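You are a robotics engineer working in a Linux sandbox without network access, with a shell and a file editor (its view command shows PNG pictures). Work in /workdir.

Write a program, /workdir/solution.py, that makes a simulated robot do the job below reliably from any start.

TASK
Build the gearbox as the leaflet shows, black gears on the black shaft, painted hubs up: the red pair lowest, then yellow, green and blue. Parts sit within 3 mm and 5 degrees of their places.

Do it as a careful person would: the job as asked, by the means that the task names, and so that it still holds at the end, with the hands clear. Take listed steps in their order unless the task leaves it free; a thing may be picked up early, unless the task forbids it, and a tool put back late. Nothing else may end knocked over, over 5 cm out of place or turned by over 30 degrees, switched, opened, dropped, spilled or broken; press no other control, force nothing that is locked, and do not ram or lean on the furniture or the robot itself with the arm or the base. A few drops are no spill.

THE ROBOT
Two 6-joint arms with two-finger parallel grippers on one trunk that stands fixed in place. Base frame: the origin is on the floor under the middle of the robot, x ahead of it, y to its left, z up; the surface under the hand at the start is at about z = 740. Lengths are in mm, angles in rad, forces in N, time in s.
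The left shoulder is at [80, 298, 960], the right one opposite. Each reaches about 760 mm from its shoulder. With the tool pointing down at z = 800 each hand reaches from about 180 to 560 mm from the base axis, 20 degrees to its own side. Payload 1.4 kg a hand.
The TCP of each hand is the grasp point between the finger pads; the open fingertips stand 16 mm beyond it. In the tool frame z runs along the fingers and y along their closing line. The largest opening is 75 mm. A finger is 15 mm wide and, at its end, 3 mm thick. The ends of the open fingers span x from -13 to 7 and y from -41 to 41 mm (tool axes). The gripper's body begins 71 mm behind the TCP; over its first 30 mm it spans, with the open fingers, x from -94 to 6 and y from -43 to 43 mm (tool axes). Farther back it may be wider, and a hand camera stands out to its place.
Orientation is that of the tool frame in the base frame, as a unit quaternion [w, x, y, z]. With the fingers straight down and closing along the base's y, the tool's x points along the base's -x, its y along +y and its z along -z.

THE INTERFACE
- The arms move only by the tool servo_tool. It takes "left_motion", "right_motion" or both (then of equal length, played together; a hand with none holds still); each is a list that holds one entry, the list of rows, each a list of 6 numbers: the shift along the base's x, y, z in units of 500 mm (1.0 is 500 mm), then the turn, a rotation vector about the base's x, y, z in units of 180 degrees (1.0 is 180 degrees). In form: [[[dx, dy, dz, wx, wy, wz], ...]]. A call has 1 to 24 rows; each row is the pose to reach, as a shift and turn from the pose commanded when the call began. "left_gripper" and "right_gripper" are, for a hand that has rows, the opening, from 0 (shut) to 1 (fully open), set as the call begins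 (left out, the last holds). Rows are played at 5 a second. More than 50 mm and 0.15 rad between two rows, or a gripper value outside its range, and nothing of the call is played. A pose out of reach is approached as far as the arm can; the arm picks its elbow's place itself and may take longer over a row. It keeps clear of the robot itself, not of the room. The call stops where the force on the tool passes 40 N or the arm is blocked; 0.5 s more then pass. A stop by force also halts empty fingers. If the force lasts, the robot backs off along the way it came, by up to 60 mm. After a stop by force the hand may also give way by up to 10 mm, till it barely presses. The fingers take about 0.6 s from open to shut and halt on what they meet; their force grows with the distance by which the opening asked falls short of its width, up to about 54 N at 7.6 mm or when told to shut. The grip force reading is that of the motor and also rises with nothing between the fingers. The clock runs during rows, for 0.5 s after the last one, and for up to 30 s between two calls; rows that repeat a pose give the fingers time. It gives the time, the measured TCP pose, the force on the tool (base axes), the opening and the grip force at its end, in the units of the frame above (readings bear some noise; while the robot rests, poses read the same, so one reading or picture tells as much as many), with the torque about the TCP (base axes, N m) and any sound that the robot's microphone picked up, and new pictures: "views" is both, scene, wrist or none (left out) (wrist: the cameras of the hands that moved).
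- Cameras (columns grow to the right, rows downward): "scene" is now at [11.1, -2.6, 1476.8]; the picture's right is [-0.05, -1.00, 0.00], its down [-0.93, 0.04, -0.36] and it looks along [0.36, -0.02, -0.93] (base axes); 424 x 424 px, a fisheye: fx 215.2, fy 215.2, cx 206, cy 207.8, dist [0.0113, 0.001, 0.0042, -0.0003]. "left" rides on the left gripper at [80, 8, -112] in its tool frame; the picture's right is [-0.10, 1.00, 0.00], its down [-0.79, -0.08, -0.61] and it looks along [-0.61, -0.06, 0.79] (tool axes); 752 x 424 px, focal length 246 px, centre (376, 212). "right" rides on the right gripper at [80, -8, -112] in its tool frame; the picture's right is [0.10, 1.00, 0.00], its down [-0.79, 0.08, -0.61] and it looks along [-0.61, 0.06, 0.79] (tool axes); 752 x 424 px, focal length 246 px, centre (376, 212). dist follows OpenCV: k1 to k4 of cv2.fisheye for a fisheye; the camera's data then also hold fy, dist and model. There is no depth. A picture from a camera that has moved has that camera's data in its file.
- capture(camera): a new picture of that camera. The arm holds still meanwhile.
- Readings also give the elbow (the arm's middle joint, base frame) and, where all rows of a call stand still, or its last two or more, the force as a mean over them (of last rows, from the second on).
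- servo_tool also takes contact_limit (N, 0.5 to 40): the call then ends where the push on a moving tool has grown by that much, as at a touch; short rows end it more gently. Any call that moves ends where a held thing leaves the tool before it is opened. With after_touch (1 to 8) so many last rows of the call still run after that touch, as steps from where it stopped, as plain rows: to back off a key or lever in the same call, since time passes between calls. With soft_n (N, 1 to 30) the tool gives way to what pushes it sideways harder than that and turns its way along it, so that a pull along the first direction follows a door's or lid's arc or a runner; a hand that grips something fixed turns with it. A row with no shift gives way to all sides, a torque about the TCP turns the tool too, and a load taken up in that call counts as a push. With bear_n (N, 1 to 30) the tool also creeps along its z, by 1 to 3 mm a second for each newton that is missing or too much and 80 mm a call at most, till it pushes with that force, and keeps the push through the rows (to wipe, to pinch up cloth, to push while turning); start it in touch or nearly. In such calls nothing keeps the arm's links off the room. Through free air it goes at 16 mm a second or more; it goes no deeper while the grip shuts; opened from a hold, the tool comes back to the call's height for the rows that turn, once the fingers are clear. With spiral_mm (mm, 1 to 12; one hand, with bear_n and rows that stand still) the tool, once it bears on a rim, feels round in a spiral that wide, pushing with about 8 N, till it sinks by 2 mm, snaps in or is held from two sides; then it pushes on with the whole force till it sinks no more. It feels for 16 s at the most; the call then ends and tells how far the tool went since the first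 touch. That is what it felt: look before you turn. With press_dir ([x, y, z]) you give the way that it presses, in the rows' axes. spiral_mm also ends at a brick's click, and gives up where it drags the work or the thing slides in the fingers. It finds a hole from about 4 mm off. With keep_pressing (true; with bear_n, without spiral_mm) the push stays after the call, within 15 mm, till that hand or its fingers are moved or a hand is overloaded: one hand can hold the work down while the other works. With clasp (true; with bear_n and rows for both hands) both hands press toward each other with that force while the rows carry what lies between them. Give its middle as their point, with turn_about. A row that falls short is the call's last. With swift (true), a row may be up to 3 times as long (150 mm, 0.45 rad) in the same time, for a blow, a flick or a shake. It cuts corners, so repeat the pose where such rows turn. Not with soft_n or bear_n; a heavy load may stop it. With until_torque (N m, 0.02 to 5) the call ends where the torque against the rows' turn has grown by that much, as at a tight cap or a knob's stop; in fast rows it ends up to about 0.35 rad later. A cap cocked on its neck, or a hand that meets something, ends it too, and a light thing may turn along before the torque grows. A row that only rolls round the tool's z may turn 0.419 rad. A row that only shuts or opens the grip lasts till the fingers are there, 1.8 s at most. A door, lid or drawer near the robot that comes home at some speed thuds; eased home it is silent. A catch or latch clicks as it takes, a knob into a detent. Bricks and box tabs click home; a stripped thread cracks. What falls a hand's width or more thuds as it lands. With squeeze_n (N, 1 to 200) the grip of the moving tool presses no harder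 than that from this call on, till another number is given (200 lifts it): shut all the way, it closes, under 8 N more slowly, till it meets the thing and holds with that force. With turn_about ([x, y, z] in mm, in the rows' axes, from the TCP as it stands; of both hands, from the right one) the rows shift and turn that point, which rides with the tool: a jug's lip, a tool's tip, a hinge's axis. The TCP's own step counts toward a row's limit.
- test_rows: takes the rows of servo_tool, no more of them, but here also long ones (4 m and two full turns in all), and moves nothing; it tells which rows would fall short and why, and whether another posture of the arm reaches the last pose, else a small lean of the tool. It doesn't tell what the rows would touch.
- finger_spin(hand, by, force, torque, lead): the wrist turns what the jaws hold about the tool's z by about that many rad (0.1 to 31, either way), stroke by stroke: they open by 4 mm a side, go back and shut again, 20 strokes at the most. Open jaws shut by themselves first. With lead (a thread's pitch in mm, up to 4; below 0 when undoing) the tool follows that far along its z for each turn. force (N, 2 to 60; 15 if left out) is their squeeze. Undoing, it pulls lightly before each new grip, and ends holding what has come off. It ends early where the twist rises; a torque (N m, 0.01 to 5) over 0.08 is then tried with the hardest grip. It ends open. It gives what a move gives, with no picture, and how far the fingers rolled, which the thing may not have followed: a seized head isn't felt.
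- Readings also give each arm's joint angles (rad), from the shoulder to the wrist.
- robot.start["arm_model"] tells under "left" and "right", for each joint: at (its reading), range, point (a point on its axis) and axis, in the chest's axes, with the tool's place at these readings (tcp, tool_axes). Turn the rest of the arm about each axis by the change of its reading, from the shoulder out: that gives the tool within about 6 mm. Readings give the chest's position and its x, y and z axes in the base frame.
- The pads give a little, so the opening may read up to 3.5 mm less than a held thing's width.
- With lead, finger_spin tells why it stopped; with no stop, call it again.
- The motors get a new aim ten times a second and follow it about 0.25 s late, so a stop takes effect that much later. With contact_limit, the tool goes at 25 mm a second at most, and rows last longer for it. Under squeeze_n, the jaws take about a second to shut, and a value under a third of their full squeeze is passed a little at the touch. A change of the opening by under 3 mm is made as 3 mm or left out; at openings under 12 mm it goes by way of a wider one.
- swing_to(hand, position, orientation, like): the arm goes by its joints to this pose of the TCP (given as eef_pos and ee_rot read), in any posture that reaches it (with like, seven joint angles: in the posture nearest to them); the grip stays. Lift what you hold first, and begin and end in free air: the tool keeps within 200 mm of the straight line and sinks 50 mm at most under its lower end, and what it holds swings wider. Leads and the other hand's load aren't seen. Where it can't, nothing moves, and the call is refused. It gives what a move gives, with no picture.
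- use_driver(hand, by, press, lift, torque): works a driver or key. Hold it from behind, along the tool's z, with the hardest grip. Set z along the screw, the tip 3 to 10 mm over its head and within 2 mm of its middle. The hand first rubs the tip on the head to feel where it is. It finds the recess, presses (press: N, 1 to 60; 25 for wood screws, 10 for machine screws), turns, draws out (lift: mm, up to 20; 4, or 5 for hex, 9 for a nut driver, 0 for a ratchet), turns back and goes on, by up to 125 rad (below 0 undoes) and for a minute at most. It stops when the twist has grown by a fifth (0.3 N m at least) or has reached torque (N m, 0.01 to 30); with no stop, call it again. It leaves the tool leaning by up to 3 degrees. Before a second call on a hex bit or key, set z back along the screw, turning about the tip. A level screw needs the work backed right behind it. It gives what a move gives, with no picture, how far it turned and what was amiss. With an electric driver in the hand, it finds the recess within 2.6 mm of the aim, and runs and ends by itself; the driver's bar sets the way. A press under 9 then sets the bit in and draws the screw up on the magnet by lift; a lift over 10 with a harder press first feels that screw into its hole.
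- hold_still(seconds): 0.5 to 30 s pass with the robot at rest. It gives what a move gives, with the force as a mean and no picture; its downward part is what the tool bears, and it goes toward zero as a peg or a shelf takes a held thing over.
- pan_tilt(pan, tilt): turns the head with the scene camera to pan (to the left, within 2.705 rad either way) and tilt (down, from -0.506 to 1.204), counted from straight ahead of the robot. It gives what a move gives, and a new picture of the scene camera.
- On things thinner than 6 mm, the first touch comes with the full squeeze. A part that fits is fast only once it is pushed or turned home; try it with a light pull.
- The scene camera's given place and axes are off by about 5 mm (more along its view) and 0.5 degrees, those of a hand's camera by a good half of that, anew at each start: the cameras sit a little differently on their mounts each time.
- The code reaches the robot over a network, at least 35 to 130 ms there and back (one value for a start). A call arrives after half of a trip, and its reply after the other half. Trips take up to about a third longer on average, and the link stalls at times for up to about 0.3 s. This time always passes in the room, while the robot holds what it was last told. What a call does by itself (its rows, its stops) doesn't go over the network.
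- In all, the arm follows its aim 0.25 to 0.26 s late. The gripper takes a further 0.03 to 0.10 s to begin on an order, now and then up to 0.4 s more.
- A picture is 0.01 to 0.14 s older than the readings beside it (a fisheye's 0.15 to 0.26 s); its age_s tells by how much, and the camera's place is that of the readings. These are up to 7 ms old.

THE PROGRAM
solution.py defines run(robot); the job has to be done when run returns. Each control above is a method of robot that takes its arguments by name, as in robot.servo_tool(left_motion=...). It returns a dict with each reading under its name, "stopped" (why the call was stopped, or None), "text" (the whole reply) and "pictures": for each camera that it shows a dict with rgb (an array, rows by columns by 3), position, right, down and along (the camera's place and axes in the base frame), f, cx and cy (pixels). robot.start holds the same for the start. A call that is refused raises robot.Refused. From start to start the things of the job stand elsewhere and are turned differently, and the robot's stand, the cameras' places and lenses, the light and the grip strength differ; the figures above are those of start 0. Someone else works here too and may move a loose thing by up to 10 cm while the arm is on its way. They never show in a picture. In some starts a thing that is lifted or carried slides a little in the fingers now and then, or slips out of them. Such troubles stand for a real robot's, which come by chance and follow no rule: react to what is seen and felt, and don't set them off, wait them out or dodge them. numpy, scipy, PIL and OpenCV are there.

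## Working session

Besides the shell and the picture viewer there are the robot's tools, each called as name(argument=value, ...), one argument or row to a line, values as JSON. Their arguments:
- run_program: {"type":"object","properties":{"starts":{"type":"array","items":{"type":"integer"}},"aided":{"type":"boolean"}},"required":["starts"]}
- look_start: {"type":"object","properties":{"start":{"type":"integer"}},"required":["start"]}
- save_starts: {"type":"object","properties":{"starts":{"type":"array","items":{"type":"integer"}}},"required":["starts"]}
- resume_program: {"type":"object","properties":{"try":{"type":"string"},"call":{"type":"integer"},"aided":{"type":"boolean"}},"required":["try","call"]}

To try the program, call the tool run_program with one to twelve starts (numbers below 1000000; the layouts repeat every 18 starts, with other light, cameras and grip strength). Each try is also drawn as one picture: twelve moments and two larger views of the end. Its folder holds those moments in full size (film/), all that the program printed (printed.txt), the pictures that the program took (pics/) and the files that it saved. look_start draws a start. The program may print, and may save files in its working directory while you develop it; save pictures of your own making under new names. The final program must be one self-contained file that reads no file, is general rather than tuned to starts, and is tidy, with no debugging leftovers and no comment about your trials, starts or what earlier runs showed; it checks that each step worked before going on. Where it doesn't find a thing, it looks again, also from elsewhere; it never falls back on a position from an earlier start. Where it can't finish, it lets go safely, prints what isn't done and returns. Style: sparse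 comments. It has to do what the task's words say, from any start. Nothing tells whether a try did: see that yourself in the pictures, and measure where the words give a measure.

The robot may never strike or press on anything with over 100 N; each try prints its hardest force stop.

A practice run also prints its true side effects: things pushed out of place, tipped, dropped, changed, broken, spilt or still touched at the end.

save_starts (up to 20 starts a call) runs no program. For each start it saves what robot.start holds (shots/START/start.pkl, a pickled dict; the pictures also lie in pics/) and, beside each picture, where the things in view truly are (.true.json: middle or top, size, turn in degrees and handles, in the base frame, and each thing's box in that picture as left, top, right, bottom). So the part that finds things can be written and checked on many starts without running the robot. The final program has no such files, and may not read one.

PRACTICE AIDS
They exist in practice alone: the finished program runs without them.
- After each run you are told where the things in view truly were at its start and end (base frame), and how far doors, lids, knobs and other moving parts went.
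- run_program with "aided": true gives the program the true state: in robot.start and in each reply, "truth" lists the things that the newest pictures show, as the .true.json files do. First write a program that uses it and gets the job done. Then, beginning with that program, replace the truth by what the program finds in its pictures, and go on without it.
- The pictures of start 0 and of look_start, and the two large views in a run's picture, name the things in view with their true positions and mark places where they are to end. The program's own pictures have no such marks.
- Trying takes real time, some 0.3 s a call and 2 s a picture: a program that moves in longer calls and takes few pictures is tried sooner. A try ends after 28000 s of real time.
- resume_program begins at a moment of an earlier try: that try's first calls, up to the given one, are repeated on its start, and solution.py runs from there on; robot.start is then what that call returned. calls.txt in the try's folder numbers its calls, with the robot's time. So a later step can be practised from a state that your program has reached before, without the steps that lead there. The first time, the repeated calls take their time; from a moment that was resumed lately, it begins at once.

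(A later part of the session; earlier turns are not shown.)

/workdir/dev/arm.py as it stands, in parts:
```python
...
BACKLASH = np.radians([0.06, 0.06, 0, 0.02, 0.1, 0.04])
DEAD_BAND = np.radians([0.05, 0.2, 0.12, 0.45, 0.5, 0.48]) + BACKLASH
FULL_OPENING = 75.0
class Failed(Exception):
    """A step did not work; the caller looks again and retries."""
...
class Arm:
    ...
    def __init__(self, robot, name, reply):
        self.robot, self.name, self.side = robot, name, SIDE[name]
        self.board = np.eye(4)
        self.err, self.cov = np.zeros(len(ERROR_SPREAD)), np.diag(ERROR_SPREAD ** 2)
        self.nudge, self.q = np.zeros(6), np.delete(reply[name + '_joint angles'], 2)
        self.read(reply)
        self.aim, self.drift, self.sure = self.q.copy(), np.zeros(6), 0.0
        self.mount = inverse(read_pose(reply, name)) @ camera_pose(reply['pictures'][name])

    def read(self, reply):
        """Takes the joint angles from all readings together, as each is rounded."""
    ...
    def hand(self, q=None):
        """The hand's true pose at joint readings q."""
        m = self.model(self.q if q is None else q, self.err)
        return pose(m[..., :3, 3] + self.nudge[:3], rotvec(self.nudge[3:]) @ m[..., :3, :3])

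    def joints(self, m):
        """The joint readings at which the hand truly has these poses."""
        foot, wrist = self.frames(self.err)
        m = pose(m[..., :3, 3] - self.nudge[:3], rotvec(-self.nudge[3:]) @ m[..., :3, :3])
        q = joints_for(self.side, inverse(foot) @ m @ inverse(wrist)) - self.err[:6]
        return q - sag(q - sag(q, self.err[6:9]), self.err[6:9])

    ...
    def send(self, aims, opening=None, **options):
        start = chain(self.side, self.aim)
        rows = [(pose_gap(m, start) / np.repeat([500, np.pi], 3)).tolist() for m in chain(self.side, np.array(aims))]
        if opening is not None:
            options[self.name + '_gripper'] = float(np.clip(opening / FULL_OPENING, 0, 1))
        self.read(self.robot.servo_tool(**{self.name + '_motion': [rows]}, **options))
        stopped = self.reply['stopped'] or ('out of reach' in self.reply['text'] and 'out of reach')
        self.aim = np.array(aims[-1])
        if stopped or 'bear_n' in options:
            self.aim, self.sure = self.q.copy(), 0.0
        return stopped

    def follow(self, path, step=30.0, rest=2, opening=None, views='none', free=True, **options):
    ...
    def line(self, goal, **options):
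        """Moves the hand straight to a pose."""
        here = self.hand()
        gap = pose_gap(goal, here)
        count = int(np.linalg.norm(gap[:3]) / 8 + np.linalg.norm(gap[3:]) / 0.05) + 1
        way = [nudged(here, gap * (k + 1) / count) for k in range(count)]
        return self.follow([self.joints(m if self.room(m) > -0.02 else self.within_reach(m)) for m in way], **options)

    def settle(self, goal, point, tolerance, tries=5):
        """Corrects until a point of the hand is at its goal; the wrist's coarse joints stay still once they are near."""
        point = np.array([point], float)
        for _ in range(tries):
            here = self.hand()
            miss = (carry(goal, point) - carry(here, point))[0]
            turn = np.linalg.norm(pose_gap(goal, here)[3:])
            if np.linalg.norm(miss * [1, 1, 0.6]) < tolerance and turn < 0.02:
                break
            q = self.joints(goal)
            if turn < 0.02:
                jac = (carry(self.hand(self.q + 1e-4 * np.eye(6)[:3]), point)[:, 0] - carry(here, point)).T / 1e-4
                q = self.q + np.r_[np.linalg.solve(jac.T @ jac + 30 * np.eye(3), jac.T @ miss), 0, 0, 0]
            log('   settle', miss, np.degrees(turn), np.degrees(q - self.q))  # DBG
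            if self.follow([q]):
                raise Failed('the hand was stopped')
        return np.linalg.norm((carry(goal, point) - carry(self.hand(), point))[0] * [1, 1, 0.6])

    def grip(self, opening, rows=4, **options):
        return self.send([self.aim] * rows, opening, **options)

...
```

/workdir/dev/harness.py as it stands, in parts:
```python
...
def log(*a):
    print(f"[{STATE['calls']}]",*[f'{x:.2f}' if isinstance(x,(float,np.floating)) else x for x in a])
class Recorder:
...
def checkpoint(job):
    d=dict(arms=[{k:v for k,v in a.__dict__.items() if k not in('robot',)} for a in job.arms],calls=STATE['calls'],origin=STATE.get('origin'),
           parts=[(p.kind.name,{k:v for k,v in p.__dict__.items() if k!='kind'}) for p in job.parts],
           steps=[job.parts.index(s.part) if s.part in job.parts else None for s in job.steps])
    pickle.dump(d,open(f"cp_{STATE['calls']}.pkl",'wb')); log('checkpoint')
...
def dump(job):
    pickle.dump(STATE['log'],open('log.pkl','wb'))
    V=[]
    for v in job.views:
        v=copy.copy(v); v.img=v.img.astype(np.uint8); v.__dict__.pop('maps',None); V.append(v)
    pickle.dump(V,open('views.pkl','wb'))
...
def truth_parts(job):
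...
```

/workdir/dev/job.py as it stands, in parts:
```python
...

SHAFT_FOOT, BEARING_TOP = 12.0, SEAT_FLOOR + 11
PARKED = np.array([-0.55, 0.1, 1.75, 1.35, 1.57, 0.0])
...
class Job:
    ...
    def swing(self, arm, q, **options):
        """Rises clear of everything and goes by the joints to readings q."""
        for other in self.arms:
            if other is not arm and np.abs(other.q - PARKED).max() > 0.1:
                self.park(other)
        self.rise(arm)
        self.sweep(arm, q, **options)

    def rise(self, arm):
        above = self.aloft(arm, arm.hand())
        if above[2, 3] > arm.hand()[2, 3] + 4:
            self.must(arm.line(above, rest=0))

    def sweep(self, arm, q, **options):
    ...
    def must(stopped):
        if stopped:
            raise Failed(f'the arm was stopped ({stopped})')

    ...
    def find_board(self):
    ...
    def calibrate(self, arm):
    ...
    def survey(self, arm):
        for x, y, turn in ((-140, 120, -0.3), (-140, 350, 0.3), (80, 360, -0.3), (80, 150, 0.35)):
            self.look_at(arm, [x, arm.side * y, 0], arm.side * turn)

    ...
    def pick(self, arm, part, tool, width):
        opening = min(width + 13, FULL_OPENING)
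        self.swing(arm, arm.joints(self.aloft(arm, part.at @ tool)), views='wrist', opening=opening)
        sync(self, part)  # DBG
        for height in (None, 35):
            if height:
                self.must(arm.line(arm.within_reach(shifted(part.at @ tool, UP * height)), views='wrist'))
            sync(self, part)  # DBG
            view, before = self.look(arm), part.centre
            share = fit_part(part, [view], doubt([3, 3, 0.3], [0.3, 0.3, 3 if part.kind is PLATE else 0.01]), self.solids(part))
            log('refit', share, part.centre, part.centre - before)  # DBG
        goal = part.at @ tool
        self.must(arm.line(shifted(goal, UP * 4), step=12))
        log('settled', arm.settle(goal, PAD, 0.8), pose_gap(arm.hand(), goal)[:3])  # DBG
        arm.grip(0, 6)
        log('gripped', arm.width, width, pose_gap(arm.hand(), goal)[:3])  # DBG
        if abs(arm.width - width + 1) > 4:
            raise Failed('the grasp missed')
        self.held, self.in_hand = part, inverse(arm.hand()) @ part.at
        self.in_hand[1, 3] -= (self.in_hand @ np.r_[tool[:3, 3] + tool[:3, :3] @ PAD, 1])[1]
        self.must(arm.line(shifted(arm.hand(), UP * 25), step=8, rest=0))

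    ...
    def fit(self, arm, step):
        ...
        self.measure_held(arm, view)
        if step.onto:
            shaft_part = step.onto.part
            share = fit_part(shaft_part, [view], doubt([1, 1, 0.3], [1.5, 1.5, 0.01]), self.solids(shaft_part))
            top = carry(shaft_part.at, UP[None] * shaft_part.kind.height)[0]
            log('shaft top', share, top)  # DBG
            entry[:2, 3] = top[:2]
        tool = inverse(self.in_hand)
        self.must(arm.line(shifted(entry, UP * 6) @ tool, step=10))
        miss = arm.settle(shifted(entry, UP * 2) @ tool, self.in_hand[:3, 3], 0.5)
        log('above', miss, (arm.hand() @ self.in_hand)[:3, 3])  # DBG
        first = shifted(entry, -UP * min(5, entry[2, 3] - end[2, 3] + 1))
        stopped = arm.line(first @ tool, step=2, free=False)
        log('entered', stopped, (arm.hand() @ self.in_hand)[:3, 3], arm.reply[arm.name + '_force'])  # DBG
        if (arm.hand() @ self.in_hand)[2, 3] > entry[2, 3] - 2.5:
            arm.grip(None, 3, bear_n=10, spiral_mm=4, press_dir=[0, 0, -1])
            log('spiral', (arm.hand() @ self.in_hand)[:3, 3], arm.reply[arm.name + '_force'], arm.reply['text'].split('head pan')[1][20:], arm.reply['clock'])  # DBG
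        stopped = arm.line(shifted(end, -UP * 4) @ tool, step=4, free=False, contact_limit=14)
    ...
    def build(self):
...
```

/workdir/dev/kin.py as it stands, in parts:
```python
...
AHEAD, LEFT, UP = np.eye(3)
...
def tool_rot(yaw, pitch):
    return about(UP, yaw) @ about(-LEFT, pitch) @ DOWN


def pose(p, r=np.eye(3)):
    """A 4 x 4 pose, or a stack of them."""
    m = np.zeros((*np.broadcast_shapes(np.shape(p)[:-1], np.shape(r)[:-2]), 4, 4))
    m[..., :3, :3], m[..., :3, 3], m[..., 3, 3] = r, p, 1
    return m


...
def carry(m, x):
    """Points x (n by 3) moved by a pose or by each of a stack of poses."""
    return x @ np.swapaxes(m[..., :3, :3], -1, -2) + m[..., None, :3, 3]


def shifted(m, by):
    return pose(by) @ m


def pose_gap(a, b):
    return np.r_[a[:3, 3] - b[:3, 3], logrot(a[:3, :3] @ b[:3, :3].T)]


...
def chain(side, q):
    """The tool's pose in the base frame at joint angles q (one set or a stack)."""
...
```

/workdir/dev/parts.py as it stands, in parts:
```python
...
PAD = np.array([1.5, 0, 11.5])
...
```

run_program(
  starts=[0],
)

```text
start 0: the program crashed; ended at 63 s after 39 calls; force stops 0; side effects: none; picture: runs/013_start0/film.png
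truly, at the start (base frame, mm): ball bearing middle [348.0, 295.0, 759.0], turned 147.0 degrees; main shaft middle [624.0, 210.0, 804.0], turned -90.0 degrees; thrust washer middle [624.0, 285.0, 763.0], turned -90.0 degrees; dowel pin middle [506.0, 290.0, 765.0], turned 117.0 degrees; ball bearing middle [348.0, -16.0, 759.0], turned -30.0 degrees; output shaft middle [624.0, -90.0, 801.0], turned -90.0 degrees; thrust washer middle [624.0, -165.0, 763.0], turned -90.0 degrees; dowel pin middle [656.0, -164.0, 765.0], turned -122.0 degrees; smallest black gear middle [457.0, 327.0, 760.0], turned -16.0 degrees; largest silver gear middle [457.0, -227.0, 760.0], turned 23.0 degrees; small black gear middle [589.0, 381.0, 760.0], turned 66.0 degrees; large silver gear middle [570.0, -304.0, 760.0], turned 147.0 degrees; large black gear middle [353.0, 234.0, 760.0], turned -56.0 degrees; small silver gear middle [554.0, -109.0, 760.0], turned -110.0 degrees; largest black gear middle [377.0, 127.0, 760.0], turned -127.0 degrees; smallest silver gear middle [400.0, -94.0, 760.0], turned -107.0 degrees
truly, at the end (base frame, mm): ball bearing middle [348.0, 295.0, 759.0], turned 147.0 degrees; main shaft middle [624.0, 210.0, 804.0], turned -90.0 degrees; thrust washer middle [624.0, 285.0, 763.0], turned -90.0 degrees; dowel pin middle [506.0, 290.0, 765.0], turned 117.0 degrees; ball bearing middle [348.0, -16.0, 759.0], turned -30.0 degrees; output shaft middle [624.0, -90.0, 801.0], turned -90.0 degrees; thrust washer middle [624.0, -165.0, 763.0], turned -90.0 degrees; dowel pin middle [656.0, -164.0, 765.0], turned -122.0 degrees; smallest black gear middle [457.0, 327.0, 760.0], turned -16.0 degrees; largest silver gear middle [457.0, -227.0, 760.0], turned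 23.0 degrees; small black gear middle [589.0, 381.0, 760.0], turned 66.0 degrees; large silver gear middle [570.0, -304.0, 760.0], turned 147.0 degrees; large black gear middle [353.0, 234.0, 760.0], turned -56.0 degrees; small silver gear middle [554.0, -109.0, 760.0], turned -110.0 degrees; largest black gear middle [377.0, 127.0, 760.0], turned -127.0 degrees; smallest silver gear middle [400.0, -94.0, 760.0], turned -107.0 degrees
[6] left 0 21 25 first [-0.75 -0.76  1.65] [ 0.2  -0.12 -0.18  0.3   0.3   0.17]
[8]   again [ 1.05 -1.44  1.43] [ 0.1   0.35 -0.91  0.52  0.03  0.05]
[10]   again [-0.31  0.12  1.5 ] [-0.04  0.08 -0.52  0.61 -0.14 -0.09]
[12]   again [ 0.43 -0.6   0.04] [ 0.01 -0.    0.03 -0.18 -0.14 -0.16]
[14]   again [-0.07 -0.66  0.06] [ 0.01  0.01 -0.02 -0.03 -0.14  0.17]
[15]   on 3 [-0.38 -0.02  0.32] [-0.05  0.01 -0.1   0.19 -0.25 -0.2 ]
[16]   on 6 [ 0.48 -0.48  0.74] [ 0.04  0.01 -0.16  0.02  0.06  0.08]
[17]   on 9 [-0.37  0.02 -0.99] [ 0.04 -0.04  0.29 -0.23  0.09  0.08]
[19]   through 3 [ 0.53  0.6  -0.29] [-0.01  0.06 -0.03 -0.04  0.25  0.11]
[21]   through 6 [-0.11  0.62 -1.3 ] [-0.03  0.08  0.12 -0.07  0.1   0.12]
[23] left -150 200 0 first [-0.25 -1.2  -0.4 ] [ 0.17  0.14 -0.07  0.07 -0.12 -0.13]
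[25]   again [0.15 0.51 0.09] [-0.05  0.16 -0.21  0.21  0.13  0.18]
[27]   again [-0.59  1.21  0.4 ] [-0.06 -0.23  0.21 -0.05  0.17 -0.38]
[29]   again [ 0.35 -0.37 -0.69] [-0.03 -0.07  0.22 -0.35 -0.16 -0.01]
[31]   again [ 0.59  0.11 -0.04] [ 0.05  0.08 -0.11 -0.01  0.22  0.3 ]
[32]   on 3 [0.08 0.32 0.97] [ 0.05  0.1  -0.34  0.39  0.21  0.07]
[33]   on 6 [-0.04  0.33 -0.14] [ 0.05  0.05 -0.03  0.04  0.21  0.07]
[34]   on 9 [-1.03  0.2  -0.31] [ 0.05 -0.13  0.27 -0.07  0.11 -0.04]
[36]   through 3 [-0.22  0.31 -0.4 ] [-0.07  0.41 -0.39  0.43 -0.06 -0.11]
[38]   through 6 [-1.47 -1.19  0.71] [ 0.15 -0.09  0.01  0.32 -0.12  0.18]
Traceback (most recent call last):
  File "solution.py", line 10, in run
    job.swing(arm,arm.joints(shifted(goal,UP*30)),rest=0)
    ~~~~~~~~~^^^^^^^^^^^^^^^^^^^^^^^^^^^^^^^^^^^^^^^^^^^^
  File "/workdir/dev/job.py", line 74, in swing
    self.sweep(arm, q, **options)
    ~~~~~~~~~~^^^^^^^^^^^^^^^^^^^
  File "/workdir/dev/job.py", line 89, in sweep
    self.must(arm.follow(path, step=36, **options))
    ~~~~~~~~~^^^^^^^^^^^^^^^^^^^^^^^^^^^^^^^^^^^^^^
  File "/workdir/dev/job.py", line 105, in must
    raise Failed(f'the arm was stopped ({stopped})')
arm.Failed: the arm was stopped (out of reach)
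```

```bash
cd /workdir && cut -c1-330 runs/013_start0/printed.txt | sed 's/  */ /g'
```

```text
[6] left 0 21 25 first [-0.75 -0.76 1.65] [ 0.2 -0.12 -0.18 0.3 0.3 0.17]
[8] again [ 1.05 -1.44 1.43] [ 0.1 0.35 -0.91 0.52 0.03 0.05]
[10] again [-0.31 0.12 1.5 ] [-0.04 0.08 -0.52 0.61 -0.14 -0.09]
[12] again [ 0.43 -0.6 0.04] [ 0.01 -0. 0.03 -0.18 -0.14 -0.16]
[14] again [-0.07 -0.66 0.06] [ 0.01 0.01 -0.02 -0.03 -0.14 0.17]
[15] on 3 [-0.38 -0.02 0.32] [-0.05 0.01 -0.1 0.19 -0.25 -0.2 ]
[16] on 6 [ 0.48 -0.48 0.74] [ 0.04 0.01 -0.16 0.02 0.06 0.08]
[17] on 9 [-0.37 0.02 -0.99] [ 0.04 -0.04 0.29 -0.23 0.09 0.08]
[19] through 3 [ 0.53 0.6 -0.29] [-0.01 0.06 -0.03 -0.04 0.25 0.11]
[21] through 6 [-0.11 0.62 -1.3 ] [-0.03 0.08 0.12 -0.07 0.1 0.12]
[23] left -150 200 0 first [-0.25 -1.2 -0.4 ] [ 0.17 0.14 -0.07 0.07 -0.12 -0.13]
[25] again [0.15 0.51 0.09] [-0.05 0.16 -0.21 0.21 0.13 0.18]
[27] again [-0.59 1.21 0.4 ] [-0.06 -0.23 0.21 -0.05 0.17 -0.38]
[29] again [ 0.35 -0.37 -0.69] [-0.03 -0.07 0.22 -0.35 -0.16 -0.01]
[31] again [ 0.59 0.11 -0.04] [ 0.05 0.08 -0.11 -0.01 0.22 0.3 ]
[32] on 3 [0.08 0.32 0.97] [ 0.05 0.1 -0.34 0.39 0.21 0.07]
[33] on 6 [-0.04 0.33 -0.14] [ 0.05 0.05 -0.03 0.04 0.21 0.07]
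[34] on 9 [-1.03 0.2 -0.31] [ 0.05 -0.13 0.27 -0.07 0.11 -0.04]
[36] through 3 [-0.22 0.31 -0.4 ] [-0.07 0.41 -0.39 0.43 -0.06 -0.11]
[38] through 6 [-1.47 -1.19 0.71] [ 0.15 -0.09 0.01 0.32 -0.12 0.18]
Traceback (most recent call last):
 File "solution.py", line 10, in run
 job.swing(arm,arm.joints(shifted(goal,UP*30)),rest=0)
 ~~~~~~~~~^^^^^^^^^^^^^^^^^^^^^^^^^^^^^^^^^^^^^^^^^^^^
 File "/workdir/dev/job.py", line 74, in swing
 self.sweep(arm, q, **options)
 ~~~~~~~~~~^^^^^^^^^^^^^^^^^^^
 File "/workdir/dev/job.py", line 89, in sweep
 self.must(arm.follow(path, step=36, **options))
 ~~~~~~~~~^^^^^^^^^^^^^^^^^^^^^^^^^^^^^^^^^^^^^^
 File "/workdir/dev/job.py", line 105, in must
 raise Failed(f'the arm was stopped ({stopped})')
arm.Failed: the arm was stopped (out of reach)
```

```bash
cd /workdir && cat > solution.py <<'EOF'
import sys
sys.path.insert(0,'/workdir/dev')
from harness import *
from job import *
def run(robot):
    job=Job(Recorder(robot)); job.find_board()
    for arm in job.arms[:1]:
        goal=pose([-100,100*arm.side,200],tool_rot(0,np.radians(20)))
        job.swing(arm,arm.joints(shifted(goal,UP*30)),rest=0)
        for d in (0,20,0):
            arm.line(shifted(goal,UP*d),free=False); log('lag',np.degrees(arm.aim-arm.q))
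        m=chain(arm.side,arm.aim)
        arm.grip(None,3,bear_n=5,press_dir=[0,0,-1]); log('after bear',pose_gap(chain(arm.side,arm.q),m)[:3],arm.reply['clock'])
        for d in (20,0,20,0):
            arm.line(shifted(goal,UP*d),free=False); log('lag',np.degrees(arm.aim-arm.q))
        m=chain(arm.side,arm.aim)
        r=job.robot.swing_to(hand=arm.name,position=m[:3,3].tolist(),orientation=np.roll(Rot.from_matrix(m[:3,:3]).as_quat(),1).tolist(),like=np.insert(arm.aim,2,0).tolist())
        arm.read(r); log('lag after swing',np.degrees(arm.aim-arm.q),r['clock'],r['text'][:100],r['text'][-100:])
        for d in (20,0,20,0):
            arm.line(shifted(goal,UP*d),free=False); log('lag',np.degrees(arm.aim-arm.q))
    dump(job); print(' '*2000)
EOF
```

```text
(no output)
```

run_program(
  starts=[0],
)

```text
start 0: the program ran to its end; ended at 26 s after 18 calls; force stops 0; side effects: none; picture: runs/014_start0/film.png
truly, at the start (base frame, mm): ball bearing middle [348.0, 295.0, 759.0], turned 147.0 degrees; main shaft middle [624.0, 210.0, 804.0], turned -90.0 degrees; thrust washer middle [624.0, 285.0, 763.0], turned -90.0 degrees; dowel pin middle [506.0, 290.0, 765.0], turned 117.0 degrees; ball bearing middle [348.0, -16.0, 759.0], turned -30.0 degrees; output shaft middle [624.0, -90.0, 801.0], turned -90.0 degrees; thrust washer middle [624.0, -165.0, 763.0], turned -90.0 degrees; dowel pin middle [656.0, -164.0, 765.0], turned -122.0 degrees; smallest black gear middle [457.0, 327.0, 760.0], turned -16.0 degrees; largest silver gear middle [457.0, -227.0, 760.0], turned 23.0 degrees; small black gear middle [589.0, 381.0, 760.0], turned 66.0 degrees; large silver gear middle [570.0, -304.0, 760.0], turned 147.0 degrees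; large black gear middle [353.0, 234.0, 760.0], turned -56.0 degrees; small silver gear middle [554.0, -109.0, 760.0], turned -110.0 degrees; largest black gear middle [377.0, 127.0, 760.0], turned -127.0 degrees; smallest silver gear middle [400.0, -94.0, 760.0], turned -107.0 degrees
truly, at the end (base frame, mm): ball bearing middle [348.0, 295.0, 759.0], turned 147.0 degrees; main shaft middle [624.0, 210.0, 804.0], turned -90.0 degrees; thrust washer middle [624.0, 285.0, 763.0], turned -90.0 degrees; dowel pin middle [506.0, 290.0, 765.0], turned 117.0 degrees; ball bearing middle [348.0, -16.0, 759.0], turned -30.0 degrees; output shaft middle [624.0, -90.0, 801.0], turned -90.0 degrees; thrust washer middle [624.0, -165.0, 763.0], turned -90.0 degrees; dowel pin middle [656.0, -164.0, 765.0], turned -122.0 degrees; smallest black gear middle [457.0, 327.0, 760.0], turned -16.0 degrees; largest silver gear middle [457.0, -227.0, 760.0], turned 23.0 degrees; small black gear middle [589.0, 381.0, 760.0], turned 66.0 degrees; large silver gear middle [570.0, -304.0, 760.0], turned 147.0 degrees; large black gear middle [353.0, 234.0, 760.0], turned -56.0 degrees; small silver gear middle [554.0, -109.0, 760.0], turned -110.0 degrees; largest black gear middle [377.0, 127.0, 760.0], turned -127.0 degrees; smallest silver gear middle [400.0, -94.0, 760.0], turned -107.0 degrees
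] lag [ 0.1   0.22 -0.72  0.69 -0.91  0.52]
[14] lag after swing [ 0.1   0.2  -0.18  0.56 -0.38  0.52] 20.60 clock: 20.6
left_eef_pos: [423.2, 160.4, 953.4]
left_ee_rot: [0.177, 0.0, 0.984, -0.007]
left_force:  960.1]
chest axes: [[1.0, 0.0, 0.0], [0.0, 1.0, 0.0], [0.0, 0.0, 1.0]]
head pan, tilt: [0.0, 0.998]
[15] lag [ 0.1  -0.15 -0.39  0.84  0.46  0.38]
[16] lag [ 0.1  -0.03  0.31 -0.61  0.46  0.38]
[17] lag [ 0.11 -0.12 -0.79  1.13  0.46  0.38]
[18] lag [ 0.11  0.19 -0.02 -0.33  0.46  0.38]
```

```bash
cd /workdir && cut -c1-330 runs/014_start0/printed.txt | sed 's/  */ /g'
```

```text
[6] lag [-0.06 -0.48 -0. -0.29 0.61 0.27]
[7] lag [-0.06 -0.27 -0.2 0.55 0.47 0.25]
[8] lag [-0.04 0.14 0.3 -0.85 0.47 0.21]
[9] after bear [-2.24 -0.48 -4.19] 14.70
[10] lag [-0.01 -0.14 -0.82 1.59 0.13 -0.67]
[11] lag [-0.01 0.52 -0.7 0.56 -1.07 -0.43]
[12] lag [ 0.09 0.38 -1.1 1.62 -0.91 -0.29]
[13] lag [ 0.1 0.22 -0.72 0.69 -0.91 0.52]
[14] lag after swing [ 0.1 0.2 -0.18 0.56 -0.38 0.52] 20.60 clock: 20.6
left_eef_pos: [423.2, 160.4, 953.4]
left_ee_rot: [0.177, 0.0, 0.984, -0.007]
left_force: 960.1]
chest axes: [[1.0, 0.0, 0.0], [0.0, 1.0, 0.0], [0.0, 0.0, 1.0]]
head pan, tilt: [0.0, 0.998]
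[15] lag [ 0.1 -0.15 -0.39 0.84 0.46 0.38]
[16] lag [ 0.1 -0.03 0.31 -0.61 0.46 0.38]
[17] lag [ 0.11 -0.12 -0.79 1.13 0.46 0.38]
[18] lag [ 0.11 0.19 -0.02 -0.33 0.46 0.38]
 
```

```bash
cd /workdir && python3 - <<'EOF'
import re
s=open('dev/arm.py').read()
s=s.replace("""        self.aim, self.drift, self.sure = self.q.copy(), np.zeros(6), 0.0
""","""        self.aim, self.drift, self.sure, self.adrift = self.q.copy(), np.zeros(6), 0.0, False
""")
s=s.replace("""        start = chain(self.side, self.aim)
        rows =""","""        start, lead = chain(self.side, self.aim), np.clip(self.aim - self.q - self.drift, -DEAD_BAND, DEAD_BAND)
        rows =""")
s=s.replace("""            self.aim, self.sure = self.q.copy(), 0.0
        return stopped
""","""            self.aim, self.adrift = self.q + self.drift + lead, True
        return stopped

    def anchor(self):
        \"\"\"Sets the commanded pose anew where a stop or a search has left it unknown. For free air only.\"\"\"
        if self.adrift:
            m = chain(self.side, self.aim)
            try:
                self.read(self.robot.swing_to(hand=self.name, position=m[:3, 3].tolist(), like=np.insert(self.aim, 2, 0).tolist(),
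                                              orientation=np.roll(Rot.from_matrix(m[:3, :3]).as_quat(), 1).tolist()))
                self.adrift = False
            except self.robot.Refused:
                self.sure = 0.0
""")
a=s.index("    def settle("); b=s.index("    def grip(")
s=s[:a]+'''    def settle(self, goal, point, tolerance, back=UP * 9, tries=4):
        """Brings a point of the hand to its goal. Joints stick on small moves, so after a miss it backs off and comes again."""
        point = np.array([point], float)
        for k in range(tries):
            if k:
                self.line(shifted(goal, back), rest=0, free=False)
            if self.line(goal, step=4):
                raise Failed('the hand was stopped')
            miss = (carry(goal, point) - carry(self.hand(), point))[0]
            log('   settle', miss)  # DBG
            if np.linalg.norm(miss * [1, 1, 0.5]) < tolerance * (1 + 0.15 * k):
                break
        return np.linalg.norm(miss * [1, 1, 0.5])

'''+s[b:]
s=s.replace("np.radians([0.05, 0.2, 0.12, 0.45, 0.5, 0.48])","np.radians([0.03, 0.18, 0.25, 0.55, 0.42, 0.4])")
open('dev/arm.py','w').write(s)
s=open('dev/job.py').read()
s=s.replace("SHAFT_FOOT, BEARING_TOP = 12.0","SHAFT_FOOT, BEARING_TOP = 14.0")
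s=s.replace("""        self.rise(arm)
        self.sweep(arm, q, **options)
""","""        self.rise(arm)
        arm.anchor()
        self.sweep(arm, q, **options)
""")
s=s.replace("""        self.must(arm.line(shifted(goal, UP * 4), step=12))
        log('settled', arm.settle(goal, PAD, 0.8)""","""        self.must(arm.line(shifted(goal, UP * 12), step=12))
        log('settled', arm.settle(goal, PAD, 1.0)""")
s=s.replace("""        self.must(arm.line(shifted(entry, UP * 6) @ tool, step=10))
        miss = arm.settle(shifted(entry, UP * 2) @ tool, self.in_hand[:3, 3], 0.5)""","""        miss = arm.settle(shifted(entry, UP * 2) @ tool, self.in_hand[:3, 3], 0.8)""")
open('dev/job.py','w').write(s)
EOF
cat > solution.py <<'EOF'
import sys,traceback
sys.path.insert(0,'/workdir/dev')
from harness import *
from job import *
def run(robot):
    job=Job(Recorder(robot)); job.find_board()
    for arm in job.arms[::-1]: job.calibrate(arm); job.survey(arm)
    job.parts=truth_parts(job); checkpoint(job)
    try: job.build()
    except Exception: traceback.print_exc(file=sys.stdout)
    dump(job); print(' '*2000)
EOF
```

```text
(no output)
```

run_program(
  starts=[0],
  aided=true,
)

```text
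start 0: the program ran to its end; ended at 775 s after 355 calls; force stops 0; side effects: none; picture: runs/015_start0/film.png
truly, at the start (base frame, mm): ball bearing middle [348.0, 295.0, 759.0], turned 147.0 degrees; main shaft middle [624.0, 210.0, 804.0], turned -90.0 degrees; thrust washer middle [624.0, 285.0, 763.0], turned -90.0 degrees; dowel pin middle [506.0, 290.0, 765.0], turned 117.0 degrees; ball bearing middle [348.0, -16.0, 759.0], turned -30.0 degrees; output shaft middle [624.0, -90.0, 801.0], turned -90.0 degrees; thrust washer middle [624.0, -165.0, 763.0], turned -90.0 degrees; dowel pin middle [656.0, -164.0, 765.0], turned -122.0 degrees; smallest black gear middle [457.0, 327.0, 760.0], turned -16.0 degrees; largest silver gear middle [457.0, -227.0, 760.0], turned 23.0 degrees; small black gear middle [589.0, 381.0, 760.0], turned 66.0 degrees; large silver gear middle [570.0, -304.0, 760.0], turned 147.0 degrees; large black gear middle [353.0, 234.0, 760.0], turned -56.0 degrees; small silver gear middle [554.0, -109.0, 760.0], turned -110.0 degrees; largest black gear middle [377.0, 127.0, 760.0], turned -127.0 degrees; smallest silver gear middle [400.0, -94.0, 760.0], turned -107.0 degrees
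truly, at the end (base frame, mm): main shaft middle [519.0, 81.0, 818.0], turned -100.0 degrees; dowel pin middle [519.0, 133.0, 846.0], turned 97.0 degrees; output shaft middle [519.0, 39.0, 815.0], turned -79.0 degrees; dowel pin middle [519.0, -14.0, 846.0], turned -101.0 degrees; largest silver gear middle [520.0, 39.0, 795.0], turned 23.0 degrees; large silver gear middle [519.0, 39.0, 808.0], turned -143.0 degrees; large black gear middle [519.0, 81.0, 821.0], turned -106.0 degrees; largest black gear middle [519.0, 81.0, 834.0], turned -147.0 degrees; shift drum middle [569.0, 60.0, 814.0], turned -47.0 degrees; end plate middle [541.0, 59.0, 851.0], turned -90.0 degrees; gearbox case middle [533.0, 60.0, 799.0], turned -90.0 degrees; gearbox board middle [504.0, 60.0, 758.0], turned -90.0 degrees; gearbox leaflet middle [799.0, -35.0, 873.0], turned -86.0 degrees
.01 0.06]
[344] in hand 0.83 [-1.73 -0.51  0.59] [ 0.81 -0.03  0.99]
[345]    settle [ 0.37 -1.37  3.68]
[347]    settle [-0.02 -0.73  2.09]
[349]    settle [ 0.13 -1.03  0.92]
[351]    settle [ 0.6  -0.99  0.04]
[351] above 1.16 [ -0.6    0.99 115.96]
[352] entered None [  0.35   0.35 110.49] [-0.1, 0.4, -1.6]
[353] down None [ 0.1   0.38 90.06] [-0.6, 0.6, 3.7]
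[355] view 83 left share 0.86 [0.17 0.19 0.37] [0.08 0.05 0.03]
[355] placed 0.88 [ 0.71 -0.06 90.85] [-0.03 -0.07]
[355] checkpoint
```

```bash
cd /workdir; grep -v "view \|refit\|checkpoint\|mount" runs/015_start0/printed.txt | cut -c1-170 | sed 's/  */ /g' | tail -n +50 | head -150
```

```text
[80] settled 0.70 [ 0.21 0.21 -1.27]
[81] gripped 13.60 15.00 [ 2.38 0.71 -0.35]
[82] place [0.11] [ 0. -21. 14.] [36.46 50.2 66.57 28.66 91.69 3.95]
[85] in hand 0.81 [ 0.07 -0.57 -0.14] [ 0.37 2.04 -0.26]
[86] settle [1.99 2.06 2.22]
[88] settle [ 0.45 0.58 -1.09]
[88] above 0.91 [ -0.45 -21.58 37.59]
[89] entered None [ 0.06 -20.65 30.87] [-0.6, 0.6, -0.3]
[90] down None [ 0.5 -20.25 12.64] [-1.1, -1.4, 7.8]
[92] placed 0.83 [ 0.45 -20.97 13.75] [-0. 0.24]
[92] ===== black gear with the red hub [-62. 267. 6.5]
[92] plan left black gear with the red hub 0.08 0.35 pitch 30.00
[97] settle [0.23 0.17 0.05]
[97] settled 0.29 [-0.23 -0.17 -0.05]
[98] gripped 23.50 25.00 [-0.04 -0.13 -0.04]
[99] place [0.37] [-0. 21. 38.5] [ 20.99 46.65 77.97 34.72 63.34 -54.76]
[101] in hand 0.71 [-0.58 -0.06 -0.77] [ 0.25 -2.14 -0.14]
[101] shaft top 0.64 [ 0.39 20.39 113.45]
[102] settle [ 0.94 -0.26 -1.12]
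[104] settle [1.91 0.06 1.36]
[106] settle [0.59 0.08 0.87]
[106] above 0.74 [ -0.2 20.31 115.13]
[107] entered None [ 0.04 20.26 109.93] [-0.4, 0.4, -0.1]
[109] down None [-0.03 21.04 35.85] [-1.0, 0.4, 2.2]
[111] placed 0.78 [-0.08 20.92 34.93] [-0.02 -0.09]
[111] ===== silver gear with the red hub [ -62. -287. 6.5]
[111] plan left silver gear with the red hub 4.81 1.25 pitch 50.00
[111] plan right silver gear with the red hub 0.30 0.39 pitch 35.00
[117] settle [-0.6 -0.11 -1.07]
[117] settled 0.81 [0.56 0.12 1.07]
[118] gripped 57.00 58.00 [0.38 0.13 0.68]
[119] place [0.39] [ 0. -21. 41.5] [ 31.78 56.24 62.79 31.83 67.25 -33.82]
[121] in hand 0.92 [ 0.37 -0.15 0.85] [-0.02 -0.71 0.01]
[121] shaft top 0.76 [ 0.26 -20.83 107.73]
[122] settle [1.57 1.47 2.54]
[124] settle [ 0.11 0.77 -0.94]
[124] above 0.91 [ 0.16 -21.61 110.94]
[125] entered None [ -0.7 -22.1 99.83] [-0.9, -0.4, -2.2]
[126] down None [ -0.38 -21.71 36.47] [-2.1, -1.3, -2.4]
[128] placed 0.78 [ -0.44 -20.85 34.13] [ 0.19 -0.03]
[128] ===== black gear with the yellow hub [ 70. 321. 6.5]
[128] plan left black gear with the yellow hub 0.06 0.10 pitch 25.00
[134] settle [-1.19 -1. -2.14]
[136] settle [ 0.76 -0.3 0.63]
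[136] settled 0.88 [-0.71 0.29 -0.61]
[137] gripped 29.20 31.00 [-0.28 -0.63 -1.38]
[138] place [0.13] [ 0. 21. 47.5] [ 22.99 46.23 75.97 36.32 70.88 -43.56]
[140] in hand 0.89 [-0.44 0.06 -0.16] [-0.09 0.24 0.04]
[140] shaft top 0.47 [ 0.46 20.46 113.43]
[141] settle [-0.02 -0.95 1.4 ]
[143] settle [-0.4 -0.1 -0.96]
[143] above 0.63 [ 0.87 20.55 116.96]
[144] entered None [ 0.05 20.25 109.75] [0.7, 0.0, 0.1]
[145] down None [ 0.16 21.18 46.93] [-0.2, 1.0, 6.4]
[147] placed 0.91 [ 0.97 21.09 48.11] [0.59 0.02]
[147] ===== silver gear with the yellow hub [ 51. -364. 6.5]
[147] plan right silver gear with the yellow hub 0.11 0.18 pitch 35.00
[153] settle [-0.15 0.59 -1.1 ]
[153] settled 0.82 [ 0.14 -0.57 1.09]
[154] gripped 50.40 52.00 [ 0.39 -0.57 0.95]
[155] place [0.19] [ 0. -21. 47.5] [ 31.83 56.22 61.31 33.57 67.31 -33.8 ]
[157] in hand 0.92 [-0.26 -0.13 0.38] [ 0.04 -0.71 -0.03]
[157] shaft top 0.85 [ -2.84 -21.91 107.6 ]
[158] settle [0.36 0.46 1.18]
[160] settle [0.62 1.05 0.88]
[162] settle [ 0.3 -0.1 1.42]
[162] above 0.78 [ -3.14 -21.81 108.58]
[163] entered None [ -3.64 -22.05 102.17] [0.6, -0.9, -0.8]
[164] down None [ -1.43 -19. 46.92] [-0.9, -1.8, 8.7]
[166] placed 0.82 [ -0.52 -20.75 48.12] [-0.01 0.32]
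[166] ===== black gear with the green hub [-166. 174. 6.5]
[166] plan left black gear with the green hub 0.04 0.08 pitch 20.00
[166] plan right black gear with the green hub 0.23 0.33 pitch 50.00
[172] settle [-0.47 0.49 -0.42]
[172] settled 0.71 [ 0.47 -0.48 0.42]
[173] gripped 34.30 35.00 [ 0.56 -0.61 0.42]
[174] place [0.08] [ 0. 21. 60.5] [ 24.71 47.76 69.03 42.65 77.3 -33.23]
[176] in hand 1.00 [0.04 0.07 0.25] [ 0.1 -0.05 -0.04]
[176] shaft top 0.48 [ 1.27 19.82 113.44]
[177] settle [ 0.36 -0.73 0.39]
[179] settle [ 0.17 -0.61 1.25]
[179] above 0.89 [ 1.09 20.42 114.75]
[180] entered None [ 1.41 20.24 109.01] [1.9, -1.5, -0.4]
[181] down None [-0.23 21.2 60.32] [0.4, 0.3, 10.4]
[183] placed 1.00 [-0.24 20.79 61.19] [-0.23 0. ]
[183] ===== silver gear with the green hub [ 35. -169. 6.5]
[183] plan left silver gear with the green hub 1.26 0.41 pitch 40.00
[183] plan right silver gear with the green hub 0.11 0.12 pitch 35.00
[189] settle [-0.08 -0.3 -0.34]
[189] settled 0.35 [0.1 0.29 0.35]
[190] gripped 46.00 47.00 [-0.18 -0.42 -0.7 ]
[191] place [0.12] [ 0. -21. 60.5] [ 33.99 51.24 68.73 26.17 79.15 -14.28]
[193] in hand 0.85 [0.71 0.03 0.97] [-0.07 -0.53 0.05]
[193] shaft top 0.55 [ -2.45 -21.68 107.61]
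[194] settle [1.42 1.32 1.95]
[196] settle [1.02 1.48 2.18]
[198] settle [ 0.2 0.59 -1.4 ]
[198] above 0.94 [ -2.65 -22.27 111.4 ]
[199] entered None [ -1.67 -20.96 104.55] [-0.1, 0.6, -0.8]
[200] down None [ 1.02 -20.24 60.36] [-3.8, -3.0, 1.9]
[202] placed 0.75 [ 0.54 -21.08 61.74] [0.63 0.13]
[202] ===== black gear with the blue hub [-142. 67. 6.5]
[202] plan left black gear with the blue hub 0.04 0.06 pitch 20.00
[202] plan right black gear with the blue hub 0.14 0.28 pitch 40.00
[208] settle [ 0.52 -0.4 0.33]
[208] settled 0.68 [-0.52 0.41 -0.33]
[209] gripped 38.40 40.00 [-0.46 0.15 -0.24]
[210] place [0.06] [-0. 21. 73.5] [ 24.95 45.94 69.59 42.26 80.23 -23.02]
[212] in hand 0.97 [-0.34 0.05 -0. ] [ 0.1 -0.18 -0.04]
[212] shaft top 0.49 [ 0.98 20.58 113.41]
[213] settle [ 0.74 0.05 -0.34]
[213] above 0.76 [ 0.24 20.53 116.34]
[214] entered None [ 0.02 20.39 108.02] [2.6, -1.0, 0.0]
[215] down None [-1.09 21.17 73.06] [-4.1, 2.3, 4.5]
[217] placed 0.96 [-0.5 20.71 73.66] [0.02 0.04]
[217] ===== silver gear with the blue hub [-119. -154. 6.5]
[217] plan left silver gear with the blue hub 0.06 0.09 pitch 25.00
[217] plan right silver gear with the blue hub 0.11 0.12 pitch 35.00
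[222] settle [-0.49 0.24 -0.28]
[222] settled 0.57 [ 0.51 -0.23 0.28]
[223] gripped 41.40 43.00 [-0.02 0.38 -1.26]
[224] place [0.09] [ -0. -21. 73.5] [ 28. 47.06 68.66 38.78 75.52 -28.82]
[226] in hand 0.83 [-0.18 0.17 0.1 ] [ 0.22 0.07 -0.1 ]
[226] shaft top 0.27 [ -1.97 -21.19 107.62]
[227] settle [1.81 0.04 1.41]
[229] settle [ 0.76 -0.93 0.29]
[231] settle [ 0. -0.25 -0.66]
[231] above 0.41 [ -1.98 -20.94 110.66]
[232] entered None [ -0.96 -21.61 102.47] [0.2, -0.4, 0.7]
[233] down None [ -0.59 -20.51 73. ] [-3.7, 2.8, 7.9]
[235] placed 0.81 [ -0.09 -20.97 73.94] [ 0.55 -0.07]
[235] ===== thrust washer [105. 225. 9.]
[235] plan left thrust washer 0.06 0.12 pitch 25.00
[240] settle [-0.63 -0.29 -1.18]
[240] settled 0.92 [0.61 0.28 1.18]
[241] gripped 24.60 26 [1.32 0.23 1.12]
[242] place [0.12] [-0. 21. 88.5] [25.44 39.73 79.17 32. 86.87 -3.21]
[244] in hand 0.53 [-1.05 0.05 0.73] [ 0.05 0.39 -0.02]
[244] shaft top 0.49 [ 0.54 20.68 113.38]
[245] settle [ 0.48 -0.63 -2.21]
[247] settle [-0.24 -0.64 -0.36]
[247] above 0.71 [ 0.78 21.32 116.36]
[248] entered None [ -0.51 21.11 108.29] [0.3, -0.3, 0.4]
[249] down None [-0.13 21.21 85.53] [-1.9, 1.1, 3.6]
[251] placed 0.78 [-0.37 21.24 86.67] [-0.82 0.35]
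[251] ===== thrust washer [ 105. -225. 9.]
[251] plan right thrust washer 0.08 0.23 pitch 30.00
[256] settle [-0.37 -0.68 -0.36]
[256] settled 0.80 [0.36 0.66 0.36]
[257] gripped 24.40 26 [1. 0.82 0.36]
```

```bash
cd /workdir && grep -v "view \|checkpoint\|mount\|settle " runs/015_start0/printed.txt | cut -c1-170 | sed 's/  */ /g' | awk -F'[][]' '$2>=257' | head -90; python3 - <<'EOF'
import pickle,numpy as np
L=pickle.load(open('/workdir/runs/015_start0/log.pkl','rb'))
for t in L[-1][2]['truth']: print(t['name'],t['centre'],t['foot_top_z'],t.get('tilt_deg',''))
EOF
tail -5 runs/015_start0/calls.txt | cut -c1-200; ls -la --time-style=full-iso runs/015_start0/cp_* | awk '{print $7,$9}' | sort | sed 's/runs.015_start0.//; s/\.[0-9]* / /' | tr '\n' ' '
```

```text
[257] gripped 24.40 26 [1. 0.82 0.36]
[258] place [0.19] [ -0. -21. 88.5] [35.27 54.87 54.63 40.69 85.75 -5.45]
[260] in hand 0.45 [0.47 0.07 0.01] [-0.14 -2.5 0.08]
[260] shaft top 0.56 [ -0.16 -21.01 107.73]
[265] above 0.74 [ 0.29 -21.12 108.84]
[266] entered None [ -1.52 -21.9 100.65] [2.1, 2.3, 0.8]
[267] down None [ -0.5 -21.07 87.09] [-2.9, -1.6, 2.3]
[269] placed 0.87 [ 0.1 -20.65 87.14] [ 0.09 -0.26]
[269] ===== shift drum [-139. -263. 45.5]
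[269] plan left shift drum 0.11 0.11 pitch 35.00
[269] plan right shift drum 0.18 0.18 pitch 45.00
[272] refit 0.55 [-139.86 -262.59 45.43] [-0.86 0.41 -0.07]
[273] refit 0.63 [-139.32 -264.25 45.38] [ 0.54 -1.66 -0.05]
[279] settled 1.21 [ 1.16 -0.21 -0. ]
[280] gripped 26.90 28 [ 0.72 -1.25 -0.19]
[281] place [0.11] [49.8 -0. 16.2] [26.25 44.6 77.46 18.93 92.37 5.84]
[284] in hand 0.60 [ 1.65 0.09 -0.14] [-0.14 2.09 0.1 ]
[289] above 0.77 [50.04 -0.33 37.5 ]
[290] entered None [49.61 0.2 30.01] [-0.6, 0.0, -1.3]
[291] down None [50.09 0.23 13.67] [-3.1, 0.7, 1.8]
[293] placed 0.71 [49.6 0.51 15.85] [0.56 0.03]
[293] ===== dowel pin [-13. 230. 11.]
[293] plan left dowel pin 0.02 0.02 pitch 15.00
[295] refit 0.73 [-13.1 230.68 11. ] [-0.1 0.68 0. ]
[296] refit 0.77 [-12.77 230.55 11. ] [ 0.33 -0.13 -0. ]
[300] settled 0.63 [ 0.36 -0.47 0.46]
[301] gripped 6.40 8 [ 0.06 -0.34 -0.98]
[302] place [0.02] [-0. 74. 79.8] [19.92 44.54 68.09 48.52 88.63 0.53]
[305] in hand 0.56 [ 1.2 -0.1 -0.34] [ 0.01 1.45 -0. ]
[308] above 0.25 [ 0.05 74.24 91.75]
[309] entered None [-1.04 74.88 83.54] [0.2, -1.0, -0.1]
[310] down None [-1.08 74.46 80.75] [-0.5, 0.4, 12.3]
[312] placed 0.45 [-0.18 73.74 80.25] [-0.09 -0.13]
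[312] ===== dowel pin [ 137. -224. 11.]
[312] plan right dowel pin 0.14 0.11 pitch 35.00
[314] refit 0.62 [ 136.99 -224.68 11. ] [-0.01 -0.68 -0. ]
[315] refit 0.59 [ 136.83 -224.94 11. ] [-0.15 -0.26 0.01]
[321] settled 0.88 [-0.22 -0.04 -1.62]
[322] gripped 6.40 8 [ 0.26 -0.3 -2.13]
[323] place [0.17] [ 0. -74. 81.8] [31.39 41.78 78.58 25.27 89.13 0.02]
[326] in hand 0.60 [-0.41 -0.13 0.28] [ 0.12 -0.51 -0.09]
[327] above 0.73 [ -0.04 -74.66 92.39]
[328] entered None [ -0.21 -74.29 86.01] [-0.3, -0.6, 0.6]
[329] down None [ -0.09 -74.28 80.48] [-2.2, -0.6, 6.5]
[331] placed 0.66 [ 0.3 -74.14 81.95] [0.1 0.03]
[331] ===== end plate [-60. 330. 14.]
[331] plan left end plate 0.09 0.25 pitch 0.00
[333] refit 0.92 [-60.39 330.44 14.05] [-0.39 0.44 0.05]
[334] refit 0.92 [-60.11 330.53 13.91] [ 0.28 0.08 -0.14]
[340] settled 0.99 [-0.78 -0.21 -0.95]
[341] gripped 39.60 40.00 [-0.42 -0.09 -0.89]
[342] place [0.25] [ 0. 0. 89.8] [ 20.59 46.98 65. 52.73 60.92 -66.14]
[344] in hand 0.83 [-1.73 -0.51 0.59] [ 0.81 -0.03 0.99]
[351] above 1.16 [ -0.6 0.99 115.96]
[352] entered None [ 0.35 0.35 110.49] [-0.1, 0.4, -1.6]
[353] down None [ 0.1 0.38 90.06] [-0.6, 0.6, 3.7]
[355] placed 0.88 [ 0.71 -0.06 90.85] [-0.03 -0.07]
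ball bearing [519.0, 81.0, 783.0] [778.0, 789.0] 
main shaft [519.0, 81.0, 818.0] [768.0, 868.0] 
thrust washer [519.0, 81.0, 842.0] [841.0, 843.0] 
dowel pin [519.0, 133.0, 846.0] [835.0, 857.0] 
ball bearing [520.0, 39.0, 783.0] [778.0, 789.0] 
output shaft [519.0, 39.0, 815.0] [768.0, 862.0] 
thrust washer [520.0, 39.0, 842.0] [841.0, 843.0] 
dowel pin [519.0, -14.0, 846.0] [835.0, 857.0] 
smallest black gear [519.0, 81.0, 795.0] [789.0, 802.0] 
largest silver gear [520.0, 39.0, 795.0] [789.0, 802.0] 
small black gear [519.0, 81.0, 808.0] [802.0, 815.0] 
large silver gear [519.0, 39.0, 808.0] [802.0, 815.0] 
large black gear [519.0, 81.0, 821.0] [815.0, 828.0] 
small silver gear [519.0, 39.0, 821.0] [815.0, 828.0] 
largest black gear [519.0, 81.0, 834.0] [828.0, 841.0] 
smallest silver gear [520.0, 39.0, 834.0] [828.0, 841.0] 
351 766.1 s servo_tool
352 768.3 s servo_tool
353 771.1 s servo_tool
354 772.6 s servo_tool
355 774.8 s servo_tool
15:15:19 cp_17.pkl 15:16:01 cp_33.pkl 15:16:54 cp_54.pkl 15:17:31 cp_71.pkl 15:18:12 cp_92.pkl 15:19:00 cp_111.pkl 15:19:42 cp_128.pkl 15:20:28 cp_147.pkl 15:21:11 cp_166.pkl 15:21:52 cp_183.pkl 15:22:45 cp_202.pkl 15:23:25 cp_217.pkl 15:24:08 cp_235.pkl 15:24:53 cp_251.pkl 15:25:42 cp_269.pkl 15:26:45 cp_293.pkl 15:27:46 cp_312.pkl 15:28:52 cp_331.pkl 15:30:07 cp_355.pkl 
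```

View /workdir/runs/015_start0/film.png

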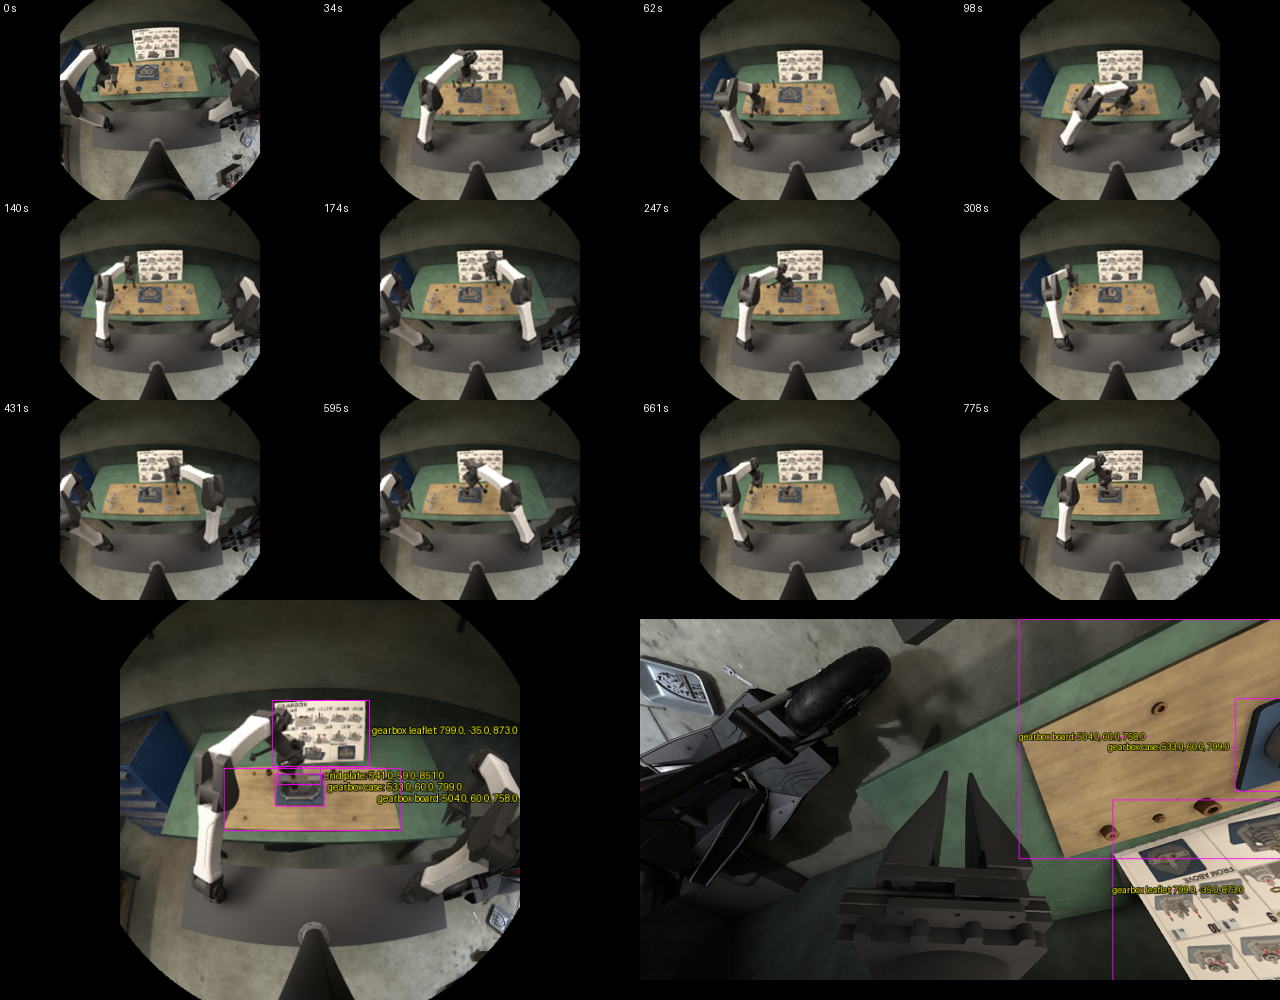

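```bash
cd /workdir && cat > tmp/sv.py <<'EOF'
import sys,pickle; sys.path.insert(0,'/workdir/dev')
import cv2,numpy as np
from vision import *
run=sys.argv[1];sc=float(sys.argv[2]);cols=int(sys.argv[3]);V=pickle.load(open(f'runs/{run}/views.pkl','rb'))
ims=[cv2.resize(np.ascontiguousarray(V[int(k)].img[::-1,::-1,::-1]),None,fx=sc,fy=sc,interpolation=cv2.INTER_AREA if sc<1 else cv2.INTER_CUBIC) for k in sys.argv[4:]]
while len(ims)%cols: ims.append(ims[0]*0)
cv2.imwrite('tmp/a.png',np.vstack([np.hstack(ims[i:i+cols]) for i in range(0,len(ims),cols)]))
EOF
python3 tmp/sv.py 015_start0 1 2 0 1 2 3 4 5
```

```text
(no output)
```

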